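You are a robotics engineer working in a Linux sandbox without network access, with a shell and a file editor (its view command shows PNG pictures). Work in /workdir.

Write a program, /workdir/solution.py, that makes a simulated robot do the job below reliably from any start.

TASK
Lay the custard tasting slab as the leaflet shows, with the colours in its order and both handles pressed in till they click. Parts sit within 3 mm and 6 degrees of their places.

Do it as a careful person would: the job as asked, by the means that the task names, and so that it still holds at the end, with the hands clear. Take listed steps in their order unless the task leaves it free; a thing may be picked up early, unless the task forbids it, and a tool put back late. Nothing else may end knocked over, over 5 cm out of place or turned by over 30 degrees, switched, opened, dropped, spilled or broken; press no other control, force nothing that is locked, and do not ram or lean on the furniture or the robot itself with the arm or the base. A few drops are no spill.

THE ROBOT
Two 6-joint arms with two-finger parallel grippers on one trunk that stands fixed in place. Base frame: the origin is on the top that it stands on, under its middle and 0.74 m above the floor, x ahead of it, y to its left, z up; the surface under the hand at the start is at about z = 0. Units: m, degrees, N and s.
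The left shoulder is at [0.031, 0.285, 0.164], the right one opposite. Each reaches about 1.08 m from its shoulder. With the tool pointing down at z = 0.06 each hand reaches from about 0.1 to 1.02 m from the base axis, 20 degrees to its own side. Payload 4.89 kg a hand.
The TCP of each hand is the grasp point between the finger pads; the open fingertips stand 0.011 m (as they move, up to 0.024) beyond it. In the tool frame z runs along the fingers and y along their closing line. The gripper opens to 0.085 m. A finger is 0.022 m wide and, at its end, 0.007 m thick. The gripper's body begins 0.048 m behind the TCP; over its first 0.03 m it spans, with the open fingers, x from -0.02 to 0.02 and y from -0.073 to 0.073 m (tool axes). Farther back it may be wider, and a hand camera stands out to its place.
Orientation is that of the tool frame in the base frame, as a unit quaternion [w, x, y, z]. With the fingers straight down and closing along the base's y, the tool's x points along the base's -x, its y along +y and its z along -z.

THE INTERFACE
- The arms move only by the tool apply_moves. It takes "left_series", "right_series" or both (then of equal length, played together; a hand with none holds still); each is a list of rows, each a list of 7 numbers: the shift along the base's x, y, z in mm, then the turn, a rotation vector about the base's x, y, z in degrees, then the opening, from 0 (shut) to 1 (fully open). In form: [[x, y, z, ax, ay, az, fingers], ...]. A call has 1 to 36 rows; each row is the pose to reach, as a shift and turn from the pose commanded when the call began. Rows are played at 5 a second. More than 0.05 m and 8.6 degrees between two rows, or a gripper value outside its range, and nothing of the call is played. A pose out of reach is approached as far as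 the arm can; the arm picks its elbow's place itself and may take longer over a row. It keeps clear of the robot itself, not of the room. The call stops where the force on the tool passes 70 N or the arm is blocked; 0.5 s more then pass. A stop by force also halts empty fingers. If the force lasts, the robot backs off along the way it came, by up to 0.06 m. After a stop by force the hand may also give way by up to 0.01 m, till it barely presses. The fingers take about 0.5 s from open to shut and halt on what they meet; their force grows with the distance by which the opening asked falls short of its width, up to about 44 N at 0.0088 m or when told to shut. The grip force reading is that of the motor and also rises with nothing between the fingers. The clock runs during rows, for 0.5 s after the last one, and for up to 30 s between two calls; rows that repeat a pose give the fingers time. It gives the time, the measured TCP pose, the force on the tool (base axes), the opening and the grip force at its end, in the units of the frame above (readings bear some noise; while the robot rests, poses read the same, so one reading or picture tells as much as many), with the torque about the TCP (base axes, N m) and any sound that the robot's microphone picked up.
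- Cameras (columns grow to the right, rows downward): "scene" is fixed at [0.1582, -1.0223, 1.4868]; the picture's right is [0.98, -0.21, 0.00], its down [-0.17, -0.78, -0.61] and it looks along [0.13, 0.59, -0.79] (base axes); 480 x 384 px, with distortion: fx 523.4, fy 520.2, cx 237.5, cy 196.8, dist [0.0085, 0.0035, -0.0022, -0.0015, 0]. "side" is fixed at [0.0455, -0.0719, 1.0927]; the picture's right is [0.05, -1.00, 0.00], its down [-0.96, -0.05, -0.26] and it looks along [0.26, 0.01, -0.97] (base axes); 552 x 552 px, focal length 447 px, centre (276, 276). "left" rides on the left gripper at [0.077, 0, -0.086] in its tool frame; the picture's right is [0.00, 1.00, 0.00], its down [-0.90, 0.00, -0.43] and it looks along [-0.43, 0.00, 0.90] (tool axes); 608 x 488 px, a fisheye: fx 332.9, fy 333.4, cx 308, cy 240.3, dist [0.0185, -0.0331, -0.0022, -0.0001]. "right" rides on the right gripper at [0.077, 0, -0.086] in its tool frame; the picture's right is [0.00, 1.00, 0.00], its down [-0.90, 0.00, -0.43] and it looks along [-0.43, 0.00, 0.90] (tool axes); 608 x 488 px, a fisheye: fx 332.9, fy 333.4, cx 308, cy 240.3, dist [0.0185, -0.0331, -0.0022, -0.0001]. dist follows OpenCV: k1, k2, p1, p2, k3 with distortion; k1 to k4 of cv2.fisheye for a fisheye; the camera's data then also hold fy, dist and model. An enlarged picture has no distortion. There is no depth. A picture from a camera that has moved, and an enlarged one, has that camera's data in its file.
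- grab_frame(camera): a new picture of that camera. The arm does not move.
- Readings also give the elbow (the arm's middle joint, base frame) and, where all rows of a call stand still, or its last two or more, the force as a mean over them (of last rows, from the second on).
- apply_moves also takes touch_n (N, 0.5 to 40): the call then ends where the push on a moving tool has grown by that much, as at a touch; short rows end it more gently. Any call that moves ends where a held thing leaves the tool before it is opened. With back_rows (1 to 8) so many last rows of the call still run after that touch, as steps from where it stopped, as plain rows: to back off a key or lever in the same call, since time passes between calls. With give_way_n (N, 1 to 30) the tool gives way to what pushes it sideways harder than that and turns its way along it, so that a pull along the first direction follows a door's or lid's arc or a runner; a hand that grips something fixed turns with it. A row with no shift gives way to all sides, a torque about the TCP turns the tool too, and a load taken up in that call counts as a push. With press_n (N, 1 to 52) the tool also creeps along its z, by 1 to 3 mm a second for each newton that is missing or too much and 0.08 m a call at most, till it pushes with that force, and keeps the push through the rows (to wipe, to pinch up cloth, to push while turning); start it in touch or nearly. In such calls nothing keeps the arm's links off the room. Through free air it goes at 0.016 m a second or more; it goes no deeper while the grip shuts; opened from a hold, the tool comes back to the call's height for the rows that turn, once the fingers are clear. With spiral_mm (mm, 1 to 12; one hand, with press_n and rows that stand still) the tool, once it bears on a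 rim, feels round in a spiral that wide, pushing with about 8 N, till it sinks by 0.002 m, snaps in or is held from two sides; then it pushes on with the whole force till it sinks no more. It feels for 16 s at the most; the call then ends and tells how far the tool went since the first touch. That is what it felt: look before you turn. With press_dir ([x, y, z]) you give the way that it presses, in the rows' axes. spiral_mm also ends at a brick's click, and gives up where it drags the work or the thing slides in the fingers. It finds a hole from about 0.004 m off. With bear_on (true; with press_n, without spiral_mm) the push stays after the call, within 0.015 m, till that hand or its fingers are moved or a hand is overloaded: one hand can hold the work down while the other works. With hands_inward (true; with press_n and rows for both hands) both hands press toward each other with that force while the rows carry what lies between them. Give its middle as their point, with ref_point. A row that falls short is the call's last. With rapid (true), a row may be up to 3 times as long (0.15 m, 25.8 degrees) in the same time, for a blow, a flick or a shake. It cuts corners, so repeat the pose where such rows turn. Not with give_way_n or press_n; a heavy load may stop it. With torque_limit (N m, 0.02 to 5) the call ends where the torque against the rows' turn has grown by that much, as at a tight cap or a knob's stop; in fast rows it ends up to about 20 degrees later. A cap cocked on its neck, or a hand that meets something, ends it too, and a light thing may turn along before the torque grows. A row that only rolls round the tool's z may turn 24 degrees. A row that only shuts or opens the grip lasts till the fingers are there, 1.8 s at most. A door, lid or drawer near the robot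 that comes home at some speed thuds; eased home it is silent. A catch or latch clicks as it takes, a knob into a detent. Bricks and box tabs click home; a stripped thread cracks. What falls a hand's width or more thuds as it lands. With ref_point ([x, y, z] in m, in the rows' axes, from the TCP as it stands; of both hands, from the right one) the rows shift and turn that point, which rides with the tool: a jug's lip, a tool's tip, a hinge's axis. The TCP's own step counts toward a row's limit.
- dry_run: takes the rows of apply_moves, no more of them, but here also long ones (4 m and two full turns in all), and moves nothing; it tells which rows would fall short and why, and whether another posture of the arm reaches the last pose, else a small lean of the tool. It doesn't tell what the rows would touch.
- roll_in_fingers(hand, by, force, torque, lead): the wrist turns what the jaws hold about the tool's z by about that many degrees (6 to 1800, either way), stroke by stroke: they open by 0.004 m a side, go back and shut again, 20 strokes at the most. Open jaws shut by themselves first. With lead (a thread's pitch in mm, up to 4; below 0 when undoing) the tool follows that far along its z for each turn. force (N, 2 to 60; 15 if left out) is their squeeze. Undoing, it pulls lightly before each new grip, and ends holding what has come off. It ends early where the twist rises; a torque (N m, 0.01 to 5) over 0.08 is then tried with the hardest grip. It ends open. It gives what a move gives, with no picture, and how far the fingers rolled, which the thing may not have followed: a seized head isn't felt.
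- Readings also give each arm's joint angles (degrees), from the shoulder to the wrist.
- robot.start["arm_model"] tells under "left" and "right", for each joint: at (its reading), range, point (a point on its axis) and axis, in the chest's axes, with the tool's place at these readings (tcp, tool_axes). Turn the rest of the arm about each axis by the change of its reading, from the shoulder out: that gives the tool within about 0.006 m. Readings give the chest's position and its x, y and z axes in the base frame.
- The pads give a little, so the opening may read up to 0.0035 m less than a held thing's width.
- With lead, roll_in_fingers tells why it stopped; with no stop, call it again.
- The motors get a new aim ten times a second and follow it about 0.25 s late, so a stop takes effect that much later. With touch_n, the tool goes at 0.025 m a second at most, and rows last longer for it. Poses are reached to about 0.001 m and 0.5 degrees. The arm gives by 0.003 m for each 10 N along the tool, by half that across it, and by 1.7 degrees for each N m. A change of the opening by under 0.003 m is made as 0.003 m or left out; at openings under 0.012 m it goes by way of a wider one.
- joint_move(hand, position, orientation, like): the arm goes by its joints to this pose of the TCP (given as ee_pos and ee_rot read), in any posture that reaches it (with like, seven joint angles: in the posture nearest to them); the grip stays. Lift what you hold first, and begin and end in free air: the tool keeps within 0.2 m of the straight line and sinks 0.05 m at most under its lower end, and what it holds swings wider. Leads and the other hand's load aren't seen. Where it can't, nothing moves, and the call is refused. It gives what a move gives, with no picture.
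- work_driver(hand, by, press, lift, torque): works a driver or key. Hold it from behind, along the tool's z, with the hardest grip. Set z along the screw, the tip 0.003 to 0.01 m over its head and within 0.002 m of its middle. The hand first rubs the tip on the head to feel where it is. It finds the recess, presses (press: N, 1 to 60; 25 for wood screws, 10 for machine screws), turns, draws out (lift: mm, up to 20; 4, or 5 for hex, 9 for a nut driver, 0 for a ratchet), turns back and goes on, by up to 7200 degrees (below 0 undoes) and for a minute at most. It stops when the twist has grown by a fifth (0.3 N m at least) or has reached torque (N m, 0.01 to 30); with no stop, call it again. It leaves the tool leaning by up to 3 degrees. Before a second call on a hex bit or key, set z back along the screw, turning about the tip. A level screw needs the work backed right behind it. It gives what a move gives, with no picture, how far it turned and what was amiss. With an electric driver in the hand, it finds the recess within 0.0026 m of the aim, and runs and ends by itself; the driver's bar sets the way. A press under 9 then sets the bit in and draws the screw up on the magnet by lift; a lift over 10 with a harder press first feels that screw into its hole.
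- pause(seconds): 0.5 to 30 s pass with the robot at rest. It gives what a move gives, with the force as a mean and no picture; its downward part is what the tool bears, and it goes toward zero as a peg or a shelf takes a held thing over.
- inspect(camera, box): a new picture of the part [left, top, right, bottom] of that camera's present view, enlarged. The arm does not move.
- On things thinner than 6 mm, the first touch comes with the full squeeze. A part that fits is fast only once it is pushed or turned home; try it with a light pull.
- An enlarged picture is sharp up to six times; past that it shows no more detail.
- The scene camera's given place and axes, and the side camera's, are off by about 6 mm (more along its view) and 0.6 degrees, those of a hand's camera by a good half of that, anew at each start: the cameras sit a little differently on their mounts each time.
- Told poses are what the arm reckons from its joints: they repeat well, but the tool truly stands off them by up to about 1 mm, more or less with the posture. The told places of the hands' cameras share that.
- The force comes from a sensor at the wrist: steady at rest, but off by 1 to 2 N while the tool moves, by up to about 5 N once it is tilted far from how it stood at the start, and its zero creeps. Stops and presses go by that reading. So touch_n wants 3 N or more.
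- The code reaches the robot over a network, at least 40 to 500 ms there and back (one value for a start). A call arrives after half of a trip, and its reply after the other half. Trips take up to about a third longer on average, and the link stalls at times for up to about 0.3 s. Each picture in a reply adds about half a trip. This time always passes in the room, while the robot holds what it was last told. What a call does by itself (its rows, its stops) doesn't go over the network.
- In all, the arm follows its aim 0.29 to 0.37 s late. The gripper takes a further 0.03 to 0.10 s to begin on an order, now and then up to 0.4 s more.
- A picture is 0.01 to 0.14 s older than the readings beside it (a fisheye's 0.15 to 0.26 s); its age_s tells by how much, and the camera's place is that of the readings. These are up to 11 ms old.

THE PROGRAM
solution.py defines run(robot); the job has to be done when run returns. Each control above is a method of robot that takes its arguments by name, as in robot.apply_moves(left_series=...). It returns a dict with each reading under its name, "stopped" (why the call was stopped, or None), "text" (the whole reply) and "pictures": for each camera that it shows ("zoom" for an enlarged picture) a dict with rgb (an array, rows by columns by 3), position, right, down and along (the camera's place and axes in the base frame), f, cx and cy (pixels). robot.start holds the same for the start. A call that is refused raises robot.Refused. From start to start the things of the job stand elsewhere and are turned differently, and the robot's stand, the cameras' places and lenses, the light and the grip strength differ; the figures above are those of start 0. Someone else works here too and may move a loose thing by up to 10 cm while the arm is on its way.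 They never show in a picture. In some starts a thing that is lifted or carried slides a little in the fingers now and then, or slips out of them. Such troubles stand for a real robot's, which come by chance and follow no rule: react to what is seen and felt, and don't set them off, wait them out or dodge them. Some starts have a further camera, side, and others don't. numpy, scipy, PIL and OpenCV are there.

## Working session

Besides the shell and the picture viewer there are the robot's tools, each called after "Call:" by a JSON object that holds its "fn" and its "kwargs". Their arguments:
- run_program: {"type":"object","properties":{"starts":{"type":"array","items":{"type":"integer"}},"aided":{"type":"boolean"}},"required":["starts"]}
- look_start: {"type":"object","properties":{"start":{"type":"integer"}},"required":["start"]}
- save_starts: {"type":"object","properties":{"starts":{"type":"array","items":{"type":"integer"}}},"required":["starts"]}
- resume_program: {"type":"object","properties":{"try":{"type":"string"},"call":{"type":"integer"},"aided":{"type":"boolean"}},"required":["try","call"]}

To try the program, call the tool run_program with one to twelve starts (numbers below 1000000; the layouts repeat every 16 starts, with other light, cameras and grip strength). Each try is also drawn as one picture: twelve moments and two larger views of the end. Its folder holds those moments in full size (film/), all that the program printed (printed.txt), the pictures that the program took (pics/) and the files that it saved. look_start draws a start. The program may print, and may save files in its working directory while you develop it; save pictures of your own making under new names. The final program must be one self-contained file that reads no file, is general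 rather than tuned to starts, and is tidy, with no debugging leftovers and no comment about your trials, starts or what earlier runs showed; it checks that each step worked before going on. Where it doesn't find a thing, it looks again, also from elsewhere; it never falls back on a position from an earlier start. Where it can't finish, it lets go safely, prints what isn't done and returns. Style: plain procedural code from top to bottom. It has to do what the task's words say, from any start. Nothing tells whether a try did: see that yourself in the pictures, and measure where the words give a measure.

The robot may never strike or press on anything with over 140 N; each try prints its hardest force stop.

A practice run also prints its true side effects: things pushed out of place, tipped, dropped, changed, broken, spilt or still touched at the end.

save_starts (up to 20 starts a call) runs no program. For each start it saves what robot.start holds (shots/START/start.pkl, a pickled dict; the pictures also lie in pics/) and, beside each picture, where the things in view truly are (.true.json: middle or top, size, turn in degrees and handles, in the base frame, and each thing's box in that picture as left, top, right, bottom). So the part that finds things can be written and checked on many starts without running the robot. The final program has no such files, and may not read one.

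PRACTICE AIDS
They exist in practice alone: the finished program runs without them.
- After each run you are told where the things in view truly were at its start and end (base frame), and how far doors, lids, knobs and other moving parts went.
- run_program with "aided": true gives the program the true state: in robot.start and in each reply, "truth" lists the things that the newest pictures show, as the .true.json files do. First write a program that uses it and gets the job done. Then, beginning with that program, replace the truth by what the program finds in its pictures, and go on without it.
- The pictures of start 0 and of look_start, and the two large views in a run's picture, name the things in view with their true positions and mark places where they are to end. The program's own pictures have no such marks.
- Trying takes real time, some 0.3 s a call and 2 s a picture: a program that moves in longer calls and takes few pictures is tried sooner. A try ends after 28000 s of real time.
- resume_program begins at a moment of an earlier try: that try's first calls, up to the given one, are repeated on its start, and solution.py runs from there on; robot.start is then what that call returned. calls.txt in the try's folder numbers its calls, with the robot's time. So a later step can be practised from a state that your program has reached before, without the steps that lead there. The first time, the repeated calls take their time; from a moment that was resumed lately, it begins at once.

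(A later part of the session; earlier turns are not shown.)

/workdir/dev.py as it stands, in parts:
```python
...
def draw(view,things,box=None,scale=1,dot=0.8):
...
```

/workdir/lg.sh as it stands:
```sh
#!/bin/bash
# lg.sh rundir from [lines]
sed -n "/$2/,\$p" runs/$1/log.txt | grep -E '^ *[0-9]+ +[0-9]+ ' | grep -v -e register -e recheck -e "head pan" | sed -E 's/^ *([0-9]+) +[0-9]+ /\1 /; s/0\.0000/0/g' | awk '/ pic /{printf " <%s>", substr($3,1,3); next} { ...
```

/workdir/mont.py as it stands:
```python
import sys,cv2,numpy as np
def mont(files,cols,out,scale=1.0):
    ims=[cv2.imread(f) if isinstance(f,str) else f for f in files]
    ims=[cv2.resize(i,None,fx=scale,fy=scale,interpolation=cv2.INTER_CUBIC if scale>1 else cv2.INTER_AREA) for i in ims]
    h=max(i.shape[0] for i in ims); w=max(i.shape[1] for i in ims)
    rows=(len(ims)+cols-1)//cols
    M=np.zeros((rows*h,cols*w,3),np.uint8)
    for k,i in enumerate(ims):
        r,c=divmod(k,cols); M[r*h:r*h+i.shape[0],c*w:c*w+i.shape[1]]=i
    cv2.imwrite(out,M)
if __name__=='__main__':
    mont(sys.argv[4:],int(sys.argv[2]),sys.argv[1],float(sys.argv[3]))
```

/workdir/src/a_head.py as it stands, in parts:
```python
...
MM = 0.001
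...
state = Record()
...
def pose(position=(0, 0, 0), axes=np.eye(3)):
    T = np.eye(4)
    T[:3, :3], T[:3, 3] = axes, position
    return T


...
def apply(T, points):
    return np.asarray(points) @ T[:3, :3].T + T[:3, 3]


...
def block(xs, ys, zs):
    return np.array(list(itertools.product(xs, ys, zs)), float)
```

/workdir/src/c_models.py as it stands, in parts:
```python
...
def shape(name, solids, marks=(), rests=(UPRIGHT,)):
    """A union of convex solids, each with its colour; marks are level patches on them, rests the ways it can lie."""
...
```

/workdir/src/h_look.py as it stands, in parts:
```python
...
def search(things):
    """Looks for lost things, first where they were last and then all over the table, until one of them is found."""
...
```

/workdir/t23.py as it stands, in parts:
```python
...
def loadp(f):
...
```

```bash
cd /workdir && ./lg.sh 015_start81 'JOB spoon at 58' 60; cat t30.py; cat t23.py | head -40
```

```text
1160 JOB spoon at 58 mm
1160 plan spoon [0.454 -0.287 0.0231] (right 3.9 [0 0 -0.0220] 0.0248 0.0001)
1170 pregrasp spoon 0.950 mm[0.7 0.4 0.1] deg[-0.2 0.8 -0.1] <061>
1174 at mm[-0.2 0.3 -0.1] deg[-0.3 -0.3 -0.1] (0.700 0.300 -0.700) False
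1175 grip right spoon 0.0079 0.0088 (0.500 0.200 -0.700)
1177 carry right None 3.4
1181 DROP spoon [0.261 -0.0094 0.154]
1182    | right 1 heard: thud
1184 MISHAP spoon at 58 mm the spoon slipped out <062>
1206 plan spoon [0.265 0.0140 0.0038] None
1231 drag touch mm[0.0 -0.7 0.4] deg[0.3 0.3 -0.0] (-0.100 0.200 0.800)
1232 drag press mm[0.0 -0.7 0.4] deg[0.3 0.3 -0.0] (-0.700 0.700 2.8)
1234 drag end mm[-20.1 0.2 -1.7] deg[0.0 0.0 0.0] (-0.100 -0.200 -0.500) [-0.0200 -0.0002 -0]
1236 MISHAP spoon at 58 mm no grip on the spoon is free <063>
1262 plan spoon [0.265 0.0143 0.0033] None
1294 drag touch mm[0.4 -0.5 1.2] deg[-0.1 -0.0 0.1] (-0.400 0.200 0.200)
1295 drag press mm[0.4 -0.5 1.1] deg[-0.1 -0.0 -0.0] (-0.900 1.0 2.9)
1297 drag end mm[-19.9 -0.2 -1.5] deg[0.0 0.0 0.0] (-0.100 0.400 0.100) [-0.0200 -0.0002 -0]
1299 MISHAP spoon at 58 mm no grip on the spoon is free <064>
1327 plan spoon [0.267 0.0145 0.0031] None
1362 drag touch mm[0.2 0.3 1.6] deg[0.6 -0.2 0.1] (-0.400 1.0 0.600)
1363 drag press mm[0.3 0.3 1.5] deg[0.6 -0.2 0.1] (-1.2 1.4 2.6)
1365 drag end mm[-25.2 -0.6 -1.5] deg[0.0 0.0 -0.1] (-0.200 0.200 -0.300) [-0.0250 -0.0002 -0.0001]
1366 MISHAP spoon at 58 mm no grip on the spoon is free <065>
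1395 plan spoon [0.263 0.0137 0.0042] None
1428 drag touch mm[-0.1 -0.2 0.2] deg[0.0 -0.0 0.1] (-0.300 0.400 0.300)
1429 drag press mm[0.0 -0.2 0.1] deg[-0.1 -0.0 -0.3] (-0.600 0.900 2.6)
1431 drag end mm[-20.2 -0.3 -1.0] deg[0.1 0.0 0.0] (-0.400 0.300 -0.100) [-0.0200 -0.0002 -0]
1433 MISHAP spoon at 58 mm no grip on the spoon is free <066>
1462 plan spoon [0.259 0.0139 0.0045] None
1494 drag touch mm[-0.3 0.1 -0.3] deg[0.1 0.1 -0.1] (-0.600 0.100 0.500)
1495 drag press mm[-0.2 0.1 -0.3] deg[0.1 0.1 -0.1] (-0.800 1.2 2.9)
1497 drag end mm[-14.4 -0.7 0.5] deg[-0.2 -0.3 -0.0] (0.700 -0.200 4.3) [-0.0150 -0.0001 -0]
1498 MISHAP spoon at 58 mm no grip on the spoon is free <067>
1524 plan spoon [0.258 0.0133 0.0039] None
1557 drag touch mm[-0.1 -0.4 0.4] deg[0.0 -0.1 -0.3] (-0.200 0.700 0.500)
1558 drag press mm[-0.1 -0.4 0.4] deg[0.0 -0.1 -0.3] (-0.500 1.2 3.2)
1560 drag end mm[-14.8 0.1 -1.2] deg[0.0 0.0 0.0] (0.200 0.500 -0.100) [-0.0150 -0.0001 -0]
1562 MISHAP spoon at 58 mm no grip on the spoon is free <068>
1588 plan spoon [0.256 0.0133 0.0042] (left 7.1 [0 0 -0.0235] 0.0138 15.0)
1612 pregrasp spoon 0.887 mm[-0.5 0.2 0.0] deg[0.3 0.1 -0.7] <069>
1618 at mm[0.7 -0.6 -0.6] deg[-0.0 -0.1 -0.3] (-0.600 0.700 0.200) True
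1619 grip left spoon 0.0084 0.0088 (-0.700 1.1 0)
1621 carry left None 3.3
1639 hold spoon 0.944 mm[0.1 0.2 0.5] deg[-1.6 -0.3 0.2] <070>
1646 grip right spoon 0.0089 0.0088 (-0.400 1.7 -0.600)
1649 carry right 0.492 None
1663 hold spoon 0.811 mm[2.5 0.4 -0.9] deg[0.2 -1.0 -0.5] <071>
1669 lower 4 mm[-0.2 -0.4 0.8] deg[-0.3 -0.1 0.2] (2.8 1.4 -0.200) True 0
1674 verify spoon (0.978 0.976 0.968 0.976 0.899) 0.0008 4.1 mm[-0.4 -0.6 -0.4] deg[0.5 -0.1 4.1] <072>
1680 grip right spoon 0.0084 0.0088 (1.7 -0.500 0.100)
1686 verify spoon (0.946 0.952 0.959 0.970 0.864) 0.0009 0.846 mm[-0.4 -0.5 -0.7] deg[0.4 -0.0 0.7] <073>
1686 JOB spoon at 115 mm
1686 plan spoon [0.453 -0.340 0.0233] (right 4.0 [0 0 -0.0120] 0.0168 33.2)
1701 pregrasp spoon 0.963 mm[0.3 0.1 0.0] deg[-0.2 -0.2 -0.3] <074>
1706 at mm[-0.2 -0.4 0.1] deg[0.3 0.1 0.1] (1.6 1.2 -0.300) False
1707 grip right spoon 0.0089 0.0088 (1.5 2.7 0.200)
1710 carry right 2.3 None
1716 DROP spoon [0.456 -0.340 0.208]

exec(open('t23.py').read())
# usage: run:num[:kind[:radius]] ...  crops round the main thing (or nearest of a kind to xyz)
ims=[]; N=int(sys.argv[1]); cols=int(sys.argv[2])
for a in sys.argv[3:]:
    run,num,*rest=a.split(':'); f=glob.glob(f'runs/{run}/{int(num):03d}_*.pkl')[0]
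    d,V,t=loadp(f)
    if d['T'] is not None: t.pose=d['T']
    r=float(rest[0]) if rest else .07
    c=np.array([float(x) for x in rest[1].split(',')]) if len(rest)>1 and rest[1] else middle(t)
    for k,v in enumerate(V):
        if len(rest)>2 and str(k) not in rest[2]: continue
        im=draw(v,[x for x in state.things if x.pose is not None and (x is t or np.linalg.norm(middle(x)-c)<r+x.shape.radius)],(c,r,N),dot=.6)
        cv2.putText(im,f'{run[-2:]}:{num}',(2,12),0,0.45,(0,0,255),1); ims.append(im)
mont(ims,cols,'v/m.png')
exec(open('dev.py').read())
def loadp(f):
    d=pickle.load(open(f,'rb'))
    state.white=d['white']; state.mount=d['mount']; state.walls=d['walls']
    V=[]
    for p in d['views']:
        rgb=cv2.imdecode(p['png'],1)
        light=cv2.GaussianBlur((rgb.astype(np.float32)/255)**2.2,(0,0),0.7)
        V.append(Record(hand=p['hand'],told=p['told'],pose=p['pose'],f=p['f'],centre=p['centre'],arms=p['arms'],light=light,maps={},rgb=rgb))
    forms={f.name:f for f in [SLAB,LEAFLET,POST,HANDLE,SPOON,LID,SHAKER,*POTS.values(),*TAGS.values()]}
    state.things=[]; main=None
    for name,left,P,laid,first in d['things']:
        t=Record(shape=BOARDS['left' if left else 'right'] if name=='board' else forms[name],pose=P,laid=laid,last_place=None)
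        state.things.append(t)
        if first: main=t
    state.slab,state.leaflet=state.things[:2]
    return d,V,main
```

```bash
cd /workdir; head -17 runs/015_start81/log.txt | cut -c1-220; grep register runs/015_start81/log.txt | head -24 | cut -c1-200
```

```text
  12    9 leaflet 0.917 [0 1 2 3] [0.533 0.0694 0.0003]
  12    9    pic 001_leaflet_leaflet
  30   22 calibrate right 0.954 (0.969 0.527) [0.361 0.0613 0.0215] [-0.0014 0.0006 0.0039] [-0.0451 0.0520 0.447]
  30   22 calibrate right 0.954 (0.969 0.528) [0.361 0.0613 0.0215] [-0.0014 0.0006 0.0039] [-0.0450 0.0520 0.448]
  30   22    pic 002_slab_slab
  61   51 print 0.138
  61   51 print 0.327
  61   52 print 0.321
  61   52 print 0.392
  61   52    pic 003_survey_slab
  94   73 calibrate left 0.926 (0.964 0.526) [0.362 0.0620 0.0233] [-0.0036 -0.0007 0.0011] [-0.0858 0.0388 0.815]
  94   74 calibrate left 0.929 (0.964 0.526) [0.362 0.0620 0.0233] [-0.0036 -0.0007 0.0011] [-0.0875 0.0372 0.813]
  94   74    pic 004_slab_slab
  99   77 walls (0.678 0.735)
 115  102    pic 005_survey_slab
 115  102 missing ()
 115  102 JOB yellow tag at -105 mm
 267  221 register left 1.0 mm[-2.4 -0.6 0.7] deg[0.0 -0.0 -0.1]
 267  221 register right 0.912 mm[0.7 0.3 -3.2] deg[0.1 0.1 0.0]
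 293  250 register left 0.997 mm[-2.1 -0.8 0.8] deg[0.1 -0.1 0.0]
 293  250 register right 0.922 mm[0.8 0.3 -3.3] deg[0.2 0.1 0.1]
 356  305 register left 1.0 mm[-2.6 -0.5 1.0] deg[0.0 -0.0 -0.0]
 356  305 register right 0.980 mm[-2.0 -0.9 -1.7] deg[-0.0 -0.1 0.1]
 357  309 register left 0.977 mm[-2.5 -0.7 0.7] deg[-0.0 -0.1 -0.0]
 357  309 register right 0.961 mm[-2.0 -1.0 -1.6] deg[-0.0 -0.1 0.1]
 376  330 register left 0.995 mm[-2.2 -0.8 0.6] deg[0.1 -0.1 0.0]
 376  330 register right 1.0 mm[-2.2 -0.9 -1.9] deg[-0.1 -0.1 0.1]
 482  423 register left 1.0 mm[-1.7 -0.7 1.0] deg[0.0 -0.1 0.0]
 482  423 register right 1.0 mm[-1.2 -0.8 -1.6] deg[0.0 -0.2 0.1]
 484  426 register left 0.991 mm[-1.6 -1.2 0.8] deg[-0.0 -0.1 -0.1]
 484  426 register right 0.982 mm[-1.1 -0.9 -1.3] deg[0.0 -0.1 0.1]
 495  438 register left 1.0 mm[-1.3 -1.0 0.7] deg[0.1 -0.1 0.1]
 495  438 register right 1.0 mm[-1.1 -0.9 -1.3] deg[0.0 -0.1 0.1]
 605  532 register right 1.0 mm[-0.6 -1.3 -1.5] deg[-0.0 -0.0 0.2]
 605  532 register left 0.981 mm[-0.2 0.6 -0.7] deg[-0.0 -0.2 0.0]
 616  542 register right 1.0 mm[-0.8 -1.4 -1.4] deg[0.0 -0.0 0.3]
 616  542 register left 1.0 mm[-0.2 0.6 -0.7] deg[-0.0 -0.2 0.0]
 777  670 register left 0.992 mm[-2.5 0.5 0.3] deg[0.1 0.0 0.0]
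 777  670 register right 0.962 mm[-3.9 0.9 -2.6] deg[0.1 -0.0 0.2]
 779  672 register left 1.0 mm[-2.4 0.6 0.1] deg[0.1 0.0 0.1]
 779  672 register right 0.969 mm[-4.0 1.0 -2.7] deg[0.1 -0.0 0.2]
```

```bash
cd /workdir && OMP_NUM_THREADS=1 python t30.py 300 6 015_start81:11:0.06 015_start81:12:0.06 015_start81:13:0.05 015_start81:15:0.05 015_start81:16:0.06 015_start81:18:0.06 015_start81:22:0.05 015_start81:6:0.05
```

```text
(no output)
```

View /workdir/v/m.png

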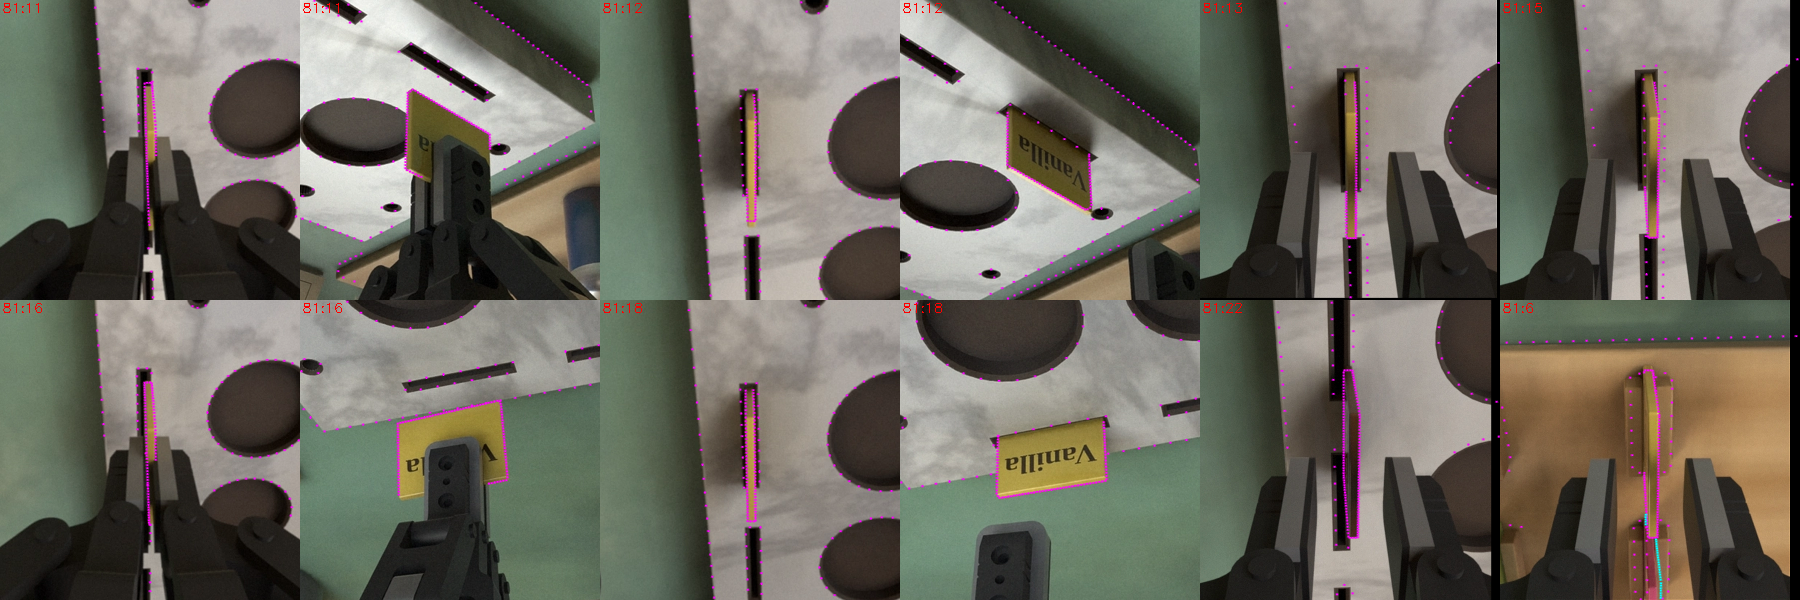

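```bash
cd /workdir && cat > t45.py <<'E'
import re,glob,numpy as np,sys
for d in sorted(sum([glob.glob(f'runs/{p}_start*') for p in sys.argv[1:]],[])):
    L=open(d+'/log.txt').read().split('\n'); hand=None; H={'left':[],'right':[]}; R={'left':[],'right':[]}; rim={'left':0,'right':0}; n={'left':0,'right':0}; cal={}
    for i,l in enumerate(L):
        w=l.split()
        if len(w)<4: continue
        if w[2]=='grip': hand=w[3]; first=True
        m=re.search(r'mm\[([^\]]*)\]',l); v=np.array(m.group(1).split(),float) if m else None
        if w[2]=='hold' and w[3]!='again' and first: H[hand].append(v); first=False
        if w[2]=='register' and w[3]==hand: R[hand].append(v)
        if w[2]=='lower' and w[3]=='10' and v[2]>2: rim[hand]+=1
        if w[2]=='verify' and hand: n[hand]+=1
        if w[2]=='calibrate': cal[w[3]]=re.findall(r'\[([^\]]*)\]',l)
    f=lambda a:' '.join('%4.1f'%x for x in a)
    for h in H:
        if H[h] and R[h]: print(d[5:],h[0],'hold',f(np.median(H[h],0)),'| reg',f(np.median(R[h],0)),'| rim',rim[h],'| z %.1f'%(float(cal[h][0].split()[2])*1000),'mount',f(np.array(cal[h][1].split(),float)*1000))
E
python t45.py 013 014 015
```

```text
013_start49 l hold  0.8  0.3 -0.5 | reg  0.1  0.1  0.1 | rim 0 | z 23.1 mount  4.4 -2.3  0.3
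013_start49 r hold  0.6 -0.1  0.0 | reg -0.2  0.5 -0.2 | rim 0 | z 22.9 mount -3.4  1.7 -1.4
013_start50 l hold  0.5  0.5 -0.2 | reg -0.1 -0.1  0.0 | rim 1 | z 23.1 mount -0.1 -1.5 -1.7
013_start50 r hold  0.2 -0.1  0.9 | reg -0.1 -0.6 -0.9 | rim 0 | z 22.6 mount  0.7  3.4  1.6
013_start51 l hold  0.1 -0.4 -0.6 | reg -0.1 -0.3  0.1 | rim 4 | z 23.2 mount -0.1  2.6  5.0
013_start51 r hold -0.3 -0.1  0.1 | reg  0.0 -1.1 -1.4 | rim 0 | z 21.7 mount -1.7 -2.7 -6.1
013_start52 l hold  0.2 -0.9 -0.6 | reg -0.5 -0.1 -0.2 | rim 0 | z 22.9 mount -2.2  3.6 -1.1
013_start52 r hold  0.5 -0.2 -0.7 | reg  0.3 -0.7 -0.9 | rim 0 | z 22.0 mount -1.1 -1.6  1.3
013_start53 l hold  0.5 -0.6 -0.6 | reg -0.1 -0.1 -0.2 | rim 0 | z 22.8 mount -3.3  1.9  4.5
013_start53 r hold  0.5 -0.2  0.1 | reg  0.6  0.2 -0.9 | rim 0 | z 22.4 mount  0.7  2.0 -0.9
013_start54 l hold  0.1  0.0 -0.4 | reg -0.3 -0.1  0.0 | rim 3 | z 22.8 mount -1.3 -2.6 -7.3
013_start54 r hold  0.7  0.1 -0.1 | reg -0.9  0.0 -0.6 | rim 0 | z 22.1 mount -2.1 -3.0 -6.6
013_start55 l hold  0.7  0.0 -0.6 | reg -0.2 -0.1 -0.2 | rim 2 | z 23.2 mount  1.7  1.6 -1.2
013_start55 r hold  0.2  0.8 -0.3 | reg -0.5 -0.9 -1.2 | rim 0 | z 21.4 mount  0.3 -2.7 -4.2
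013_start56 l hold  0.3  0.6 -0.3 | reg  0.0  0.0 -0.1 | rim 0 | z 22.7 mount  1.2 -0.5  1.1
013_start56 r hold  0.2  0.4 -0.2 | reg -0.6  0.2 -1.1 | rim 1 | z 21.7 mount  1.6  0.0 -9.8
013_start57 l hold  0.2 -0.9 -0.2 | reg -0.3 -0.4  0.0 | rim 0 | z 22.8 mount  1.8  1.1 -1.6
013_start57 r hold  0.5  0.1 -0.1 | reg  0.6 -1.0 -0.4 | rim 1 | z 22.3 mount  1.1  0.2 -4.6
013_start58 l hold  0.2  0.7 -0.3 | reg  0.0 -0.2 -0.1 | rim 1 | z 22.5 mount  3.0  0.4 -5.8
013_start58 r hold  0.3 -0.2 -0.1 | reg -0.3  0.0 -1.1 | rim 0 | z 21.2 mount  2.5  2.9 -8.2
013_start59 l hold  0.3  0.6 -0.9 | reg  0.1 -0.2  0.1 | rim 0 | z 22.9 mount  0.1 -0.7  2.2
013_start59 r hold  0.4  0.3 -0.5 | reg -0.9 -0.1 -0.4 | rim 0 | z 22.2 mount  0.2  0.0  7.0
013_start62 l hold -0.2  0.0 -0.3 | reg  0.0  0.2  0.3 | rim 1 | z 22.4 mount  2.2 -3.4  1.6
013_start62 r hold  0.5 -0.6 -0.4 | reg  0.8  0.0  0.1 | rim 0 | z 22.0 mount -0.3  0.3 -0.2
014_start64 l hold  0.8 -0.1 -0.9 | reg -0.2  0.1  0.2 | rim 0 | z 22.9 mount -3.9  2.9 -7.4
014_start64 r hold  0.5  0.0 -0.5 | reg  0.3  0.7 -0.8 | rim 0 | z 21.9 mount  1.3  0.5  0.2
014_start65 l hold  0.6  0.0 -0.7 | reg -0.4 -0.3 -0.2 | rim 0 | z 22.4 mount -1.1  1.9 -6.9
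014_start65 r hold  0.7  0.2 -0.5 | reg -0.3 -0.3 -0.8 | rim 0 | z 21.6 mount  1.7  0.1  1.1
014_start66 l hold  0.1  0.2 -0.8 | reg  0.2  0.1  0.1 | rim 0 | z 22.9 mount -1.9 -0.2  0.0
014_start66 r hold  0.4 -0.6 -0.6 | reg  0.6  0.3 -1.1 | rim 0 | z 21.6 mount  5.0 -2.4 -4.2
014_start67 l hold  0.6 -0.3 -0.8 | reg -0.3 -0.1  0.0 | rim 4 | z 22.9 mount -2.8  2.3  5.8
014_start67 r hold  0.3  0.5 -1.2 | reg -0.1 -0.1 -0.7 | rim 32 | z 21.8 mount -0.8 -0.8 -1.5
014_start68 l hold  0.5 -0.2 -1.0 | reg -0.5  0.0 -0.2 | rim 0 | z 22.4 mount -3.9 -0.7  0.6
014_start68 r hold  1.4 -0.5 -0.6 | reg  0.6  0.0 -0.8 | rim 2 | z 22.3 mount -3.2 -1.0  7.1
014_start69 l hold  0.4 -0.6 -0.4 | reg -0.1 -0.2  0.0 | rim 0 | z 22.6 mount -0.0  1.8  2.4
014_start69 r hold  0.5  0.1 -0.7 | reg  0.5 -1.2  0.0 | rim 0 | z 21.9 mount  4.0  1.2  6.0
014_start70 l hold  0.1 -0.5 -0.5 | reg -0.2  0.0  0.3 | rim 0 | z 22.7 mount  3.3  2.0  4.4
014_start70 r hold  0.3  0.2 -0.7 | reg  0.2  0.0 -0.7 | rim 0 | z 22.2 mount -0.7 -0.9  3.4
014_start71 l hold  0.7  0.1 -1.4 | reg -0.4  0.4  0.1 | rim 0 | z 23.1 mount -1.2  0.6 -1.6
014_start71 r hold  0.6 -0.1 -0.3 | reg -0.8  0.2 -0.6 | rim 0 | z 21.9 mount -2.1  1.8  4.2
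014_start73 l hold  0.2  0.4 -0.3 | reg  0.0 -0.3 -0.1 | rim 4 | z 22.6 mount  1.2  3.3 -2.2
014_start73 r hold  0.2  0.3  0.2 | reg -0.8 -0.2  0.0 | rim 0 | z 22.4 mount -4.5 -0.1 -0.1
014_start74 l hold -0.2 -0.5 -0.6 | reg  0.2  0.2  0.1 | rim 0 | z 22.6 mount -1.5 -2.6  3.3
014_start74 r hold  0.5  0.2 -0.3 | reg  0.9 -0.7 -0.6 | rim 0 | z 22.1 mount -0.9  1.0 -0.3
014_start76 l hold  0.3 -0.1 -0.6 | reg -0.1  0.0  0.3 | rim 0 | z 23.1 mount  2.6  2.1  4.6
014_start76 r hold -0.4  0.1 -0.6 | reg -0.5 -0.9 -1.4 | rim 6 | z 21.4 mount -2.6  0.3 -1.2
015_start80 l hold  0.4  0.6 -2.3 | reg  0.5 -0.3  0.5 | rim 0 | z 22.7 mount -0.4 -0.5  0.8
015_start80 r hold  1.4 -1.1 -0.2 | reg  1.1 -0.1  0.2 | rim 0 | z 22.6 mount -4.1  2.5 -3.9
015_start81 l hold  0.8 -0.6 -1.1 | reg -2.2  0.5  0.2 | rim 5 | z 23.3 mount -3.6 -0.7  1.1
015_start81 r hold  1.6  0.3 -1.2 | reg -0.7 -0.2 -1.5 | rim 0 | z 21.5 mount -1.4  0.6  3.9
```

```bash
cd /workdir && cat dev.py; cat > t46.py <<'E'
exec(open('t23.py').read())
ims=[]
for f in ['runs/015_start81/004_slab_slab.pkl','runs/013_start49/004_slab_slab.pkl']:
    d,V,t=loadp(f)
    for v in V:
        arm=v.arms[v.hand]; g=arm.boxes[0,1]
        P=shape('pads',[(block(b[[0,3]],b[[1,4]],b[[2,5]])/MM,'pad') for b in arm.boxes[[0,4]]])
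        th=Record(shape=P,pose=arm.pose,laid=False)
        print(f[5:16],np.round(arm.pose[:3,3],3),np.round(arm.pose[:3,1],2),np.round(arm.pose[:3,2],2),g, v.light.shape)
        v.arms={}; state.things=[]
        for s in (-1,1):
            ims.append(draw(v,[th],(apply(arm.pose,(0,s*0.046,0.0)),0.022,220),dot=.6))
mont(ims,8,'v/m.png')
E
OMP_NUM_THREADS=1 python t46.py
```

```text
import pickle,json,glob,sys,time,re
for _f in ('a_head','b_kin','c_models','d_vision','e_search','f_room','g_motion','h_look','i_plan','j_task'):
    try: _s=open(f'/workdir/src/{_f}.py').read()
    except FileNotFoundError: continue
    exec(compile(_s,_f,'exec'))
from mont import mont
np.set_printoptions(suppress=True,linewidth=160)
state.__dict__.update(mount={h:np.eye(4) for h in HANDS},things=[],white={},holds={},walls=np.array([.66,.69]))
STARTS=[33,18,19,20,21,22,23,25,26,27,30,31]
def truth(s):
    out=[]
    for f in sorted(glob.glob(f'/workdir/shots/{s%16}/pics/*.true.json')):
        for t in json.load(open(f))['things']:
            if not any(t['name']==o['name'] and t['centre']==o['centre'] for o in out): out.append(t)
    return out
def loadviews(s):
    V=[]
    for p in pickle.load(open(f'/workdir/runs/011_start{s}/data.pkl','rb'))['views']:
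        p['rgb']=cv2.imdecode(p['rgb'],1); v=make_view(p['hand'],p,{h:stance(h,solve(h,p['tools'][h]),p['gaps'][h]) for h in HANDS}); v.tag=p['tag']; v.rgb=p['rgb']; V.append(v)
    return V
def draw(view,things,box=None,scale=1,dot=0.8):
    im=view.rgb[:,:,::-1]; o=np.zeros(2)
    if box is not None:
        c=project(view,np.array(box[0])); r=box[1]*view.f/((np.array(box[0])-view.pose[:3,3])@view.pose[:3,2]); scale=box[2]/2/r; o=c-r
    n=box[2] if box is not None else int(608*scale)
    im=cv2.warpAffine(im,np.array([[scale,0,-o[0]*scale],[0,scale,-o[1]*scale]]),(n,n),flags=cv2.INTER_CUBIC)
    for t in things:
        if t.pose is None: continue
        P=outline(view,t,t.pose)[0]
        for u in (project(view,P)-o)*scale:
            if 0<=u[0]<n-1 and 0<=u[1]<n-1: cv2.circle(im,(int(u[0]*16),int(u[1]*16)),int(16*dot),(255,0,255) if 'pink' not in t.shape.name else (255,255,0),-1,cv2.LINE_AA,4)
    return im
def ortho(v,T,w,h,res):
    a,b=np.meshgrid((np.arange(w)-(w-1)/2)*res,(np.arange(h)-(h-1)/2)*res)
    m=project(v,apply(T,np.dstack([a,-b,0*a]))).astype(np.float32)
    return cv2.remap(v.rgb,m,None,cv2.INTER_CUBIC)[:,:,::-1].copy()

def ray(v,u): return unit(v.pose[:3,:3]@np.r_[(np.array(u)-v.centre)/v.f,1])
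def tri(*vu):
    A=np.zeros((3,3)); b=np.zeros(3)
    for v,u in vu:
        d=ray(v,u); M=np.eye(3)-np.outer(d,d); A+=M; b+=M@v.pose[:3,3]
    return np.linalg.solve(A,b)
def hit(v,u,z):
    e,d=v.pose[:3,3],ray(v,u); return e+d*(z-e[2])/d[2]
def dev_log(*a): print('   log',*[np.round(x,3) if isinstance(x,(float,np.ndarray,np.floating)) else x for x in a])
def dev_views(*a,**k): pass
_found=[]
def dev_found(*a): _found.append(a)
015_start81 [0.422 0.03  0.336] [ 0.  1. -0.] [-0.27 -0.   -0.96] 0.042600002 (608, 608, 3)
015_start81 [0.362 0.194 0.181] [-1. -0. -0.] [ 0.   -0.65 -0.76] 0.042600002 (608, 608, 3)
015_start81 [0.29  0.064 0.214] [-0.  1. -0.] [ 0.33  0.   -0.94] 0.042600002 (608, 608, 3)
015_start81 [ 0.4   -0.056  0.183] [ 0.98  0.04 -0.21] [-0.19  0.6  -0.78] 0.042600002 (608, 608, 3)
013_start49 [0.421 0.03  0.336] [-0.  1. -0.] [-0.27 -0.   -0.96] 0.04255 (608, 608, 3)
013_start49 [0.365 0.191 0.181] [-1.  0. -0.] [ 0.   -0.65 -0.76] 0.04255 (608, 608, 3)
013_start49 [0.294 0.062 0.215] [ 0.  1. -0.] [ 0.33 -0.   -0.94] 0.04255 (608, 608, 3)
013_start49 [ 0.404 -0.057  0.182] [ 0.98  0.04 -0.21] [-0.19  0.6  -0.78] 0.04255 (608, 608, 3)
```

View /workdir/v/m.png

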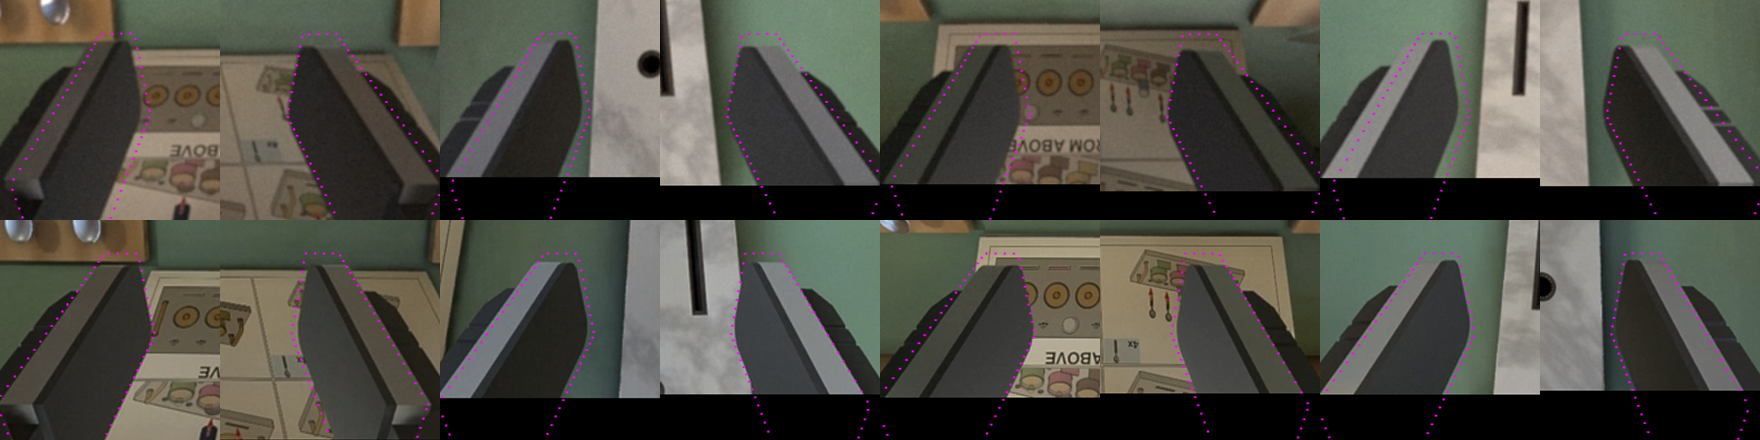

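```bash
cd /workdir && for r in 80 81; do grep -E ' plan |drag end' runs/015_start$r/log.txt | grep -B1 -A1 'drag end' | cut -c11-100; done; cat t44.py; cat t43.py
```

```text
plan yellow tag [0.302 -0.167 0.0285] None
drag end mm[25.4 -15.5 -1.1] deg[0.0 0.1 0.0] (-0.200 -0.100 0.100) [0.0257 -0.0155 -0.000
plan yellow tag [0.321 -0.169 0.0135] (right 4.6 [0.0000 0.0000 0.0180] 0.0516 1.4)

plan spoon [0.218 -0.0409 0.0053] None
drag end mm[-8.9 3.7 0.2] deg[-0.1 0.1 0.4] (1.2 -2.6 3.6) [-0.0091 0.0042 0.0000]
plan spoon [0.216 -0.0392 0.0053] (right 4.4 [0.0000 0.0000 -0.0220] 0.0168 0.0001)

plan spoon [0.414 -0.173 0.0128] None
drag end mm[-1.4 14.3 0.3] deg[0.2 0.0 -0.0] (-2.2 -0.200 4.6) [-0.0013 0.0149 0.0000]
plan spoon [0.413 -0.164 0.0137] (right 4.1 [0.0000 0.0000 -0.0380] 0.0248 0.0001)

plan spoon [0.418 -0.388 0.0137] None
drag end mm[-2.6 -8.3 0.4] deg[0.0 0.0 0.0] (-0.600 -0.900 1.2) [-0.0056 -0.0192 -0.0000]
plan spoon [0.417 -0.391 0.0130] (right 4.5 [0.0000 0.0000 -0.0500] 0.0248 0.0001)
plan yellow tag [0.310 -0.165 0.0157] None
drag end mm[30.1 -0.9 -1.1] deg[0.0 0.0 0.0] (-0.400 -0.100 0.200) [0.0300 -0.0013 0.0001]
plan yellow tag [0.310 -0.165 0.0155] (right 4.7 [0.0000 0.0000 0.0180] 0.0516 18.2)

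plan pink tag [0.292 -0.240 0.0264] None
drag end mm[36.4 14.9 -1.2] deg[-0.1 -0.1 -0.0] (-0.900 0.200 0.400) [0.0372 0.0147 0.0001
plan pink tag [0.292 -0.239 0.0263] (right 0.855 [0.0000 0.0000 0.0280] 0.0190 6.7)

plan spoon [0.440 -0.172 0.0208] None
drag end mm[33.6 9.9 -0.5] deg[-0.1 0.2 -0.2] (-1.9 0.400 4.4) [0.0337 0.0093 0.0001]
plan spoon [0.444 -0.170 0.0188] (right 4.6 [0.0000 0.0000 -0.0500] 0.0248 21.0)

plan spoon [0.443 -0.203 0.0127] None
drag end mm[104.3 -4.7 -1.2] deg[0.0 0.0 0.0] (0.500 -0.200 -0.300) [0.105 -0.0046 0.0002]
plan spoon [0.444 -0.203 0.0127] (right 4.7 [0.0000 0.0000 -0.0500] 0.0248 0.0001)

plan spoon [0.265 0.0140 0.0038] None
drag end mm[-20.1 0.2 -1.7] deg[0.0 0.0 0.0] (-0.100 -0.200 -0.500) [-0.0200 -0.0002 -0.00
plan spoon [0.265 0.0143 0.0033] None
drag end mm[-19.9 -0.2 -1.5] deg[0.0 0.0 0.0] (-0.100 0.400 0.100) [-0.0200 -0.0002 -0.000
plan spoon [0.267 0.0145 0.0031] None
drag end mm[-25.2 -0.6 -1.5] deg[0.0 0.0 -0.1] (-0.200 0.200 -0.300) [-0.0250 -0.0002 -0.0
plan spoon [0.263 0.0137 0.0042] None
drag end mm[-20.2 -0.3 -1.0] deg[0.1 0.0 0.0] (-0.400 0.300 -0.100) [-0.0200 -0.0002 -0.00
plan spoon [0.259 0.0139 0.0045] None
drag end mm[-14.4 -0.7 0.5] deg[-0.2 -0.3 -0.0] (0.700 -0.200 4.3) [-0.0150 -0.0001 -0.000
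plan spoon [0.258 0.0133 0.0039] None
drag end mm[-14.8 0.1 -1.2] deg[0.0 0.0 0.0] (0.200 0.500 -0.100) [-0.0150 -0.0001 -0.0000
plan spoon [0.256 0.0133 0.0042] (left 7.1 [0.0000 0.0000 -0.0235] 0.0138 15.0)

plan spoon [0.456 -0.338 0.0230] None
drag end mm[94.8 0.7 -0.9] deg[0.0 0.0 0.0] (0.900 0.100 -1.3) [0.0950 0.0008 0.0002]
plan spoon [0.461 -0.336 0.0239] (right 3.8 [0.0000 0.0000 -0.0260] 0.0248 0.0001)
exec(open("t43.py").read().split("\nif __name__")[0])
ims=[]
for a in sys.argv[1:]:
    t,V,job=get(a); t0=time.time(); O=drag_offsets(t); t1=time.time(); p=plan_drag(t)
    print(a,len(O),O[:2],p and (p.hand,apply(inverse(t.pose),p.pose[:3,3]-fingertip(0)*Z).round(4),p.offset),'%.0f %.0f'%(t1-t0,time.time()-t1))
    if p:
        im=draw(V[0],[t],(middle(t),.15,400),dot=.6); P=t.pose; t.pose=pose(p.offset)@P; V[0].rgb=V[0].rgb.copy()
        for u in project(V[0],apply(t.pose,t.shape.skin[::3])): cv2.circle(V[0].rgb,(int(u[0]),int(u[1])),0,(0,255,255))
        for u in project(V[0],apply(p.pose,block((-.011,.011),(-.007,.007),[fingertip(0)]))): cv2.circle(V[0].rgb,(int(u[0]),int(u[1])),2,(255,0,0),-1)
        t.pose=P; ims.append(draw(V[0],[t],(middle(t),.15,400),dot=.6))
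mont(ims,4,'v/m.png')
exec(open('t40.py').read().split("if __name__")[0])
dev_log=lambda *a:None
CASES='''65:77:spoon 65:88:spoon 71:201:spoon 73:184:spoon 76:91:spoon 67:228:spoon 71:193:spoon 67:13:handle 71:111:handle 67:150:yellow_tag 69:50:brown_tag 71:151:brown_tag 73:167:green_tag 74:63:green_tag
64:30:lid:.368,.2,.045 66:48:lid:.445,.055,.037 67:53:lid:.609,.426,.015 73:36:lid:.532,.158,.025 68:31:lid:.335,.13,.065'''.split()
def get(a):
    r,n,name,*at=a.split(':'); name=name.replace('_',' '); r=glob.glob(f'runs/*_start{r}')[-1]
    f=glob.glob(f'{r}/{int(n):03d}_*.pkl')[0]; known=not at; cf='cache/'+a.replace(':','_')+'.pkl'
    if at: at=np.array([float(x) for x in at[0].split(',')])
    else:
        L=open(r+'/log.txt').read(); at=np.array([float(x) for x in re.search(r'pic %03d_.*?plan [a-z ]+\[(.*?)\]'%int(n),L,re.S).group(1).split()])
    if os.path.exists(cf):
        d,V,_=loadp(f); k,P=pickle.load(open(cf,'rb')); t=state.things[k]; t.pose=P
    else:
        t,V=one(f,name,at,known); pickle.dump(([x is t for x in state.things].index(True),t.pose),open(cf,'wb'))
    jobs=[j for j in list_jobs(FLAVOURS) if j.shape.name==name]
    job=[j for j in jobs if not any(x.laid and x.shape is j.shape and x is not t and np.linalg.norm(x.pose[:3,3]-seats(j)[0,:3,3])<.01 for x in state.things)][0]
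    return t,V,job
if __name__=='__main__':
  os.makedirs('cache',exist_ok=True)
  for a in sys.argv[1:] or CASES:
    t,V,job=get(a); here=scene_round(middle(t),t); G=grips(t,t.pose[None])
    F=[g for g in G if fits(g,t)]
    R=[g for g in F if hand_room(here.near,t.pose@g.pose,gripper(g.width),MM)>.1*MM]
    A=[(h,g) for g in R for h in HANDS if access(h,t.pose@g.pose,g,here)]
    t0=time.time(); p=plan_pick(t,job)
    print(a,'grips',len(G),'fit',len(F),'shut room',len(R),'access',len(A),'plan',p and (p.hand,round(p.cost,1),(p.grip.point*1e3).round(),round(p.gap*1e3),round(angle((t.pose@p.grip.pose)[:3,2],-Z))),'%.0fs'%(time.time()-t0),flush=True)
```

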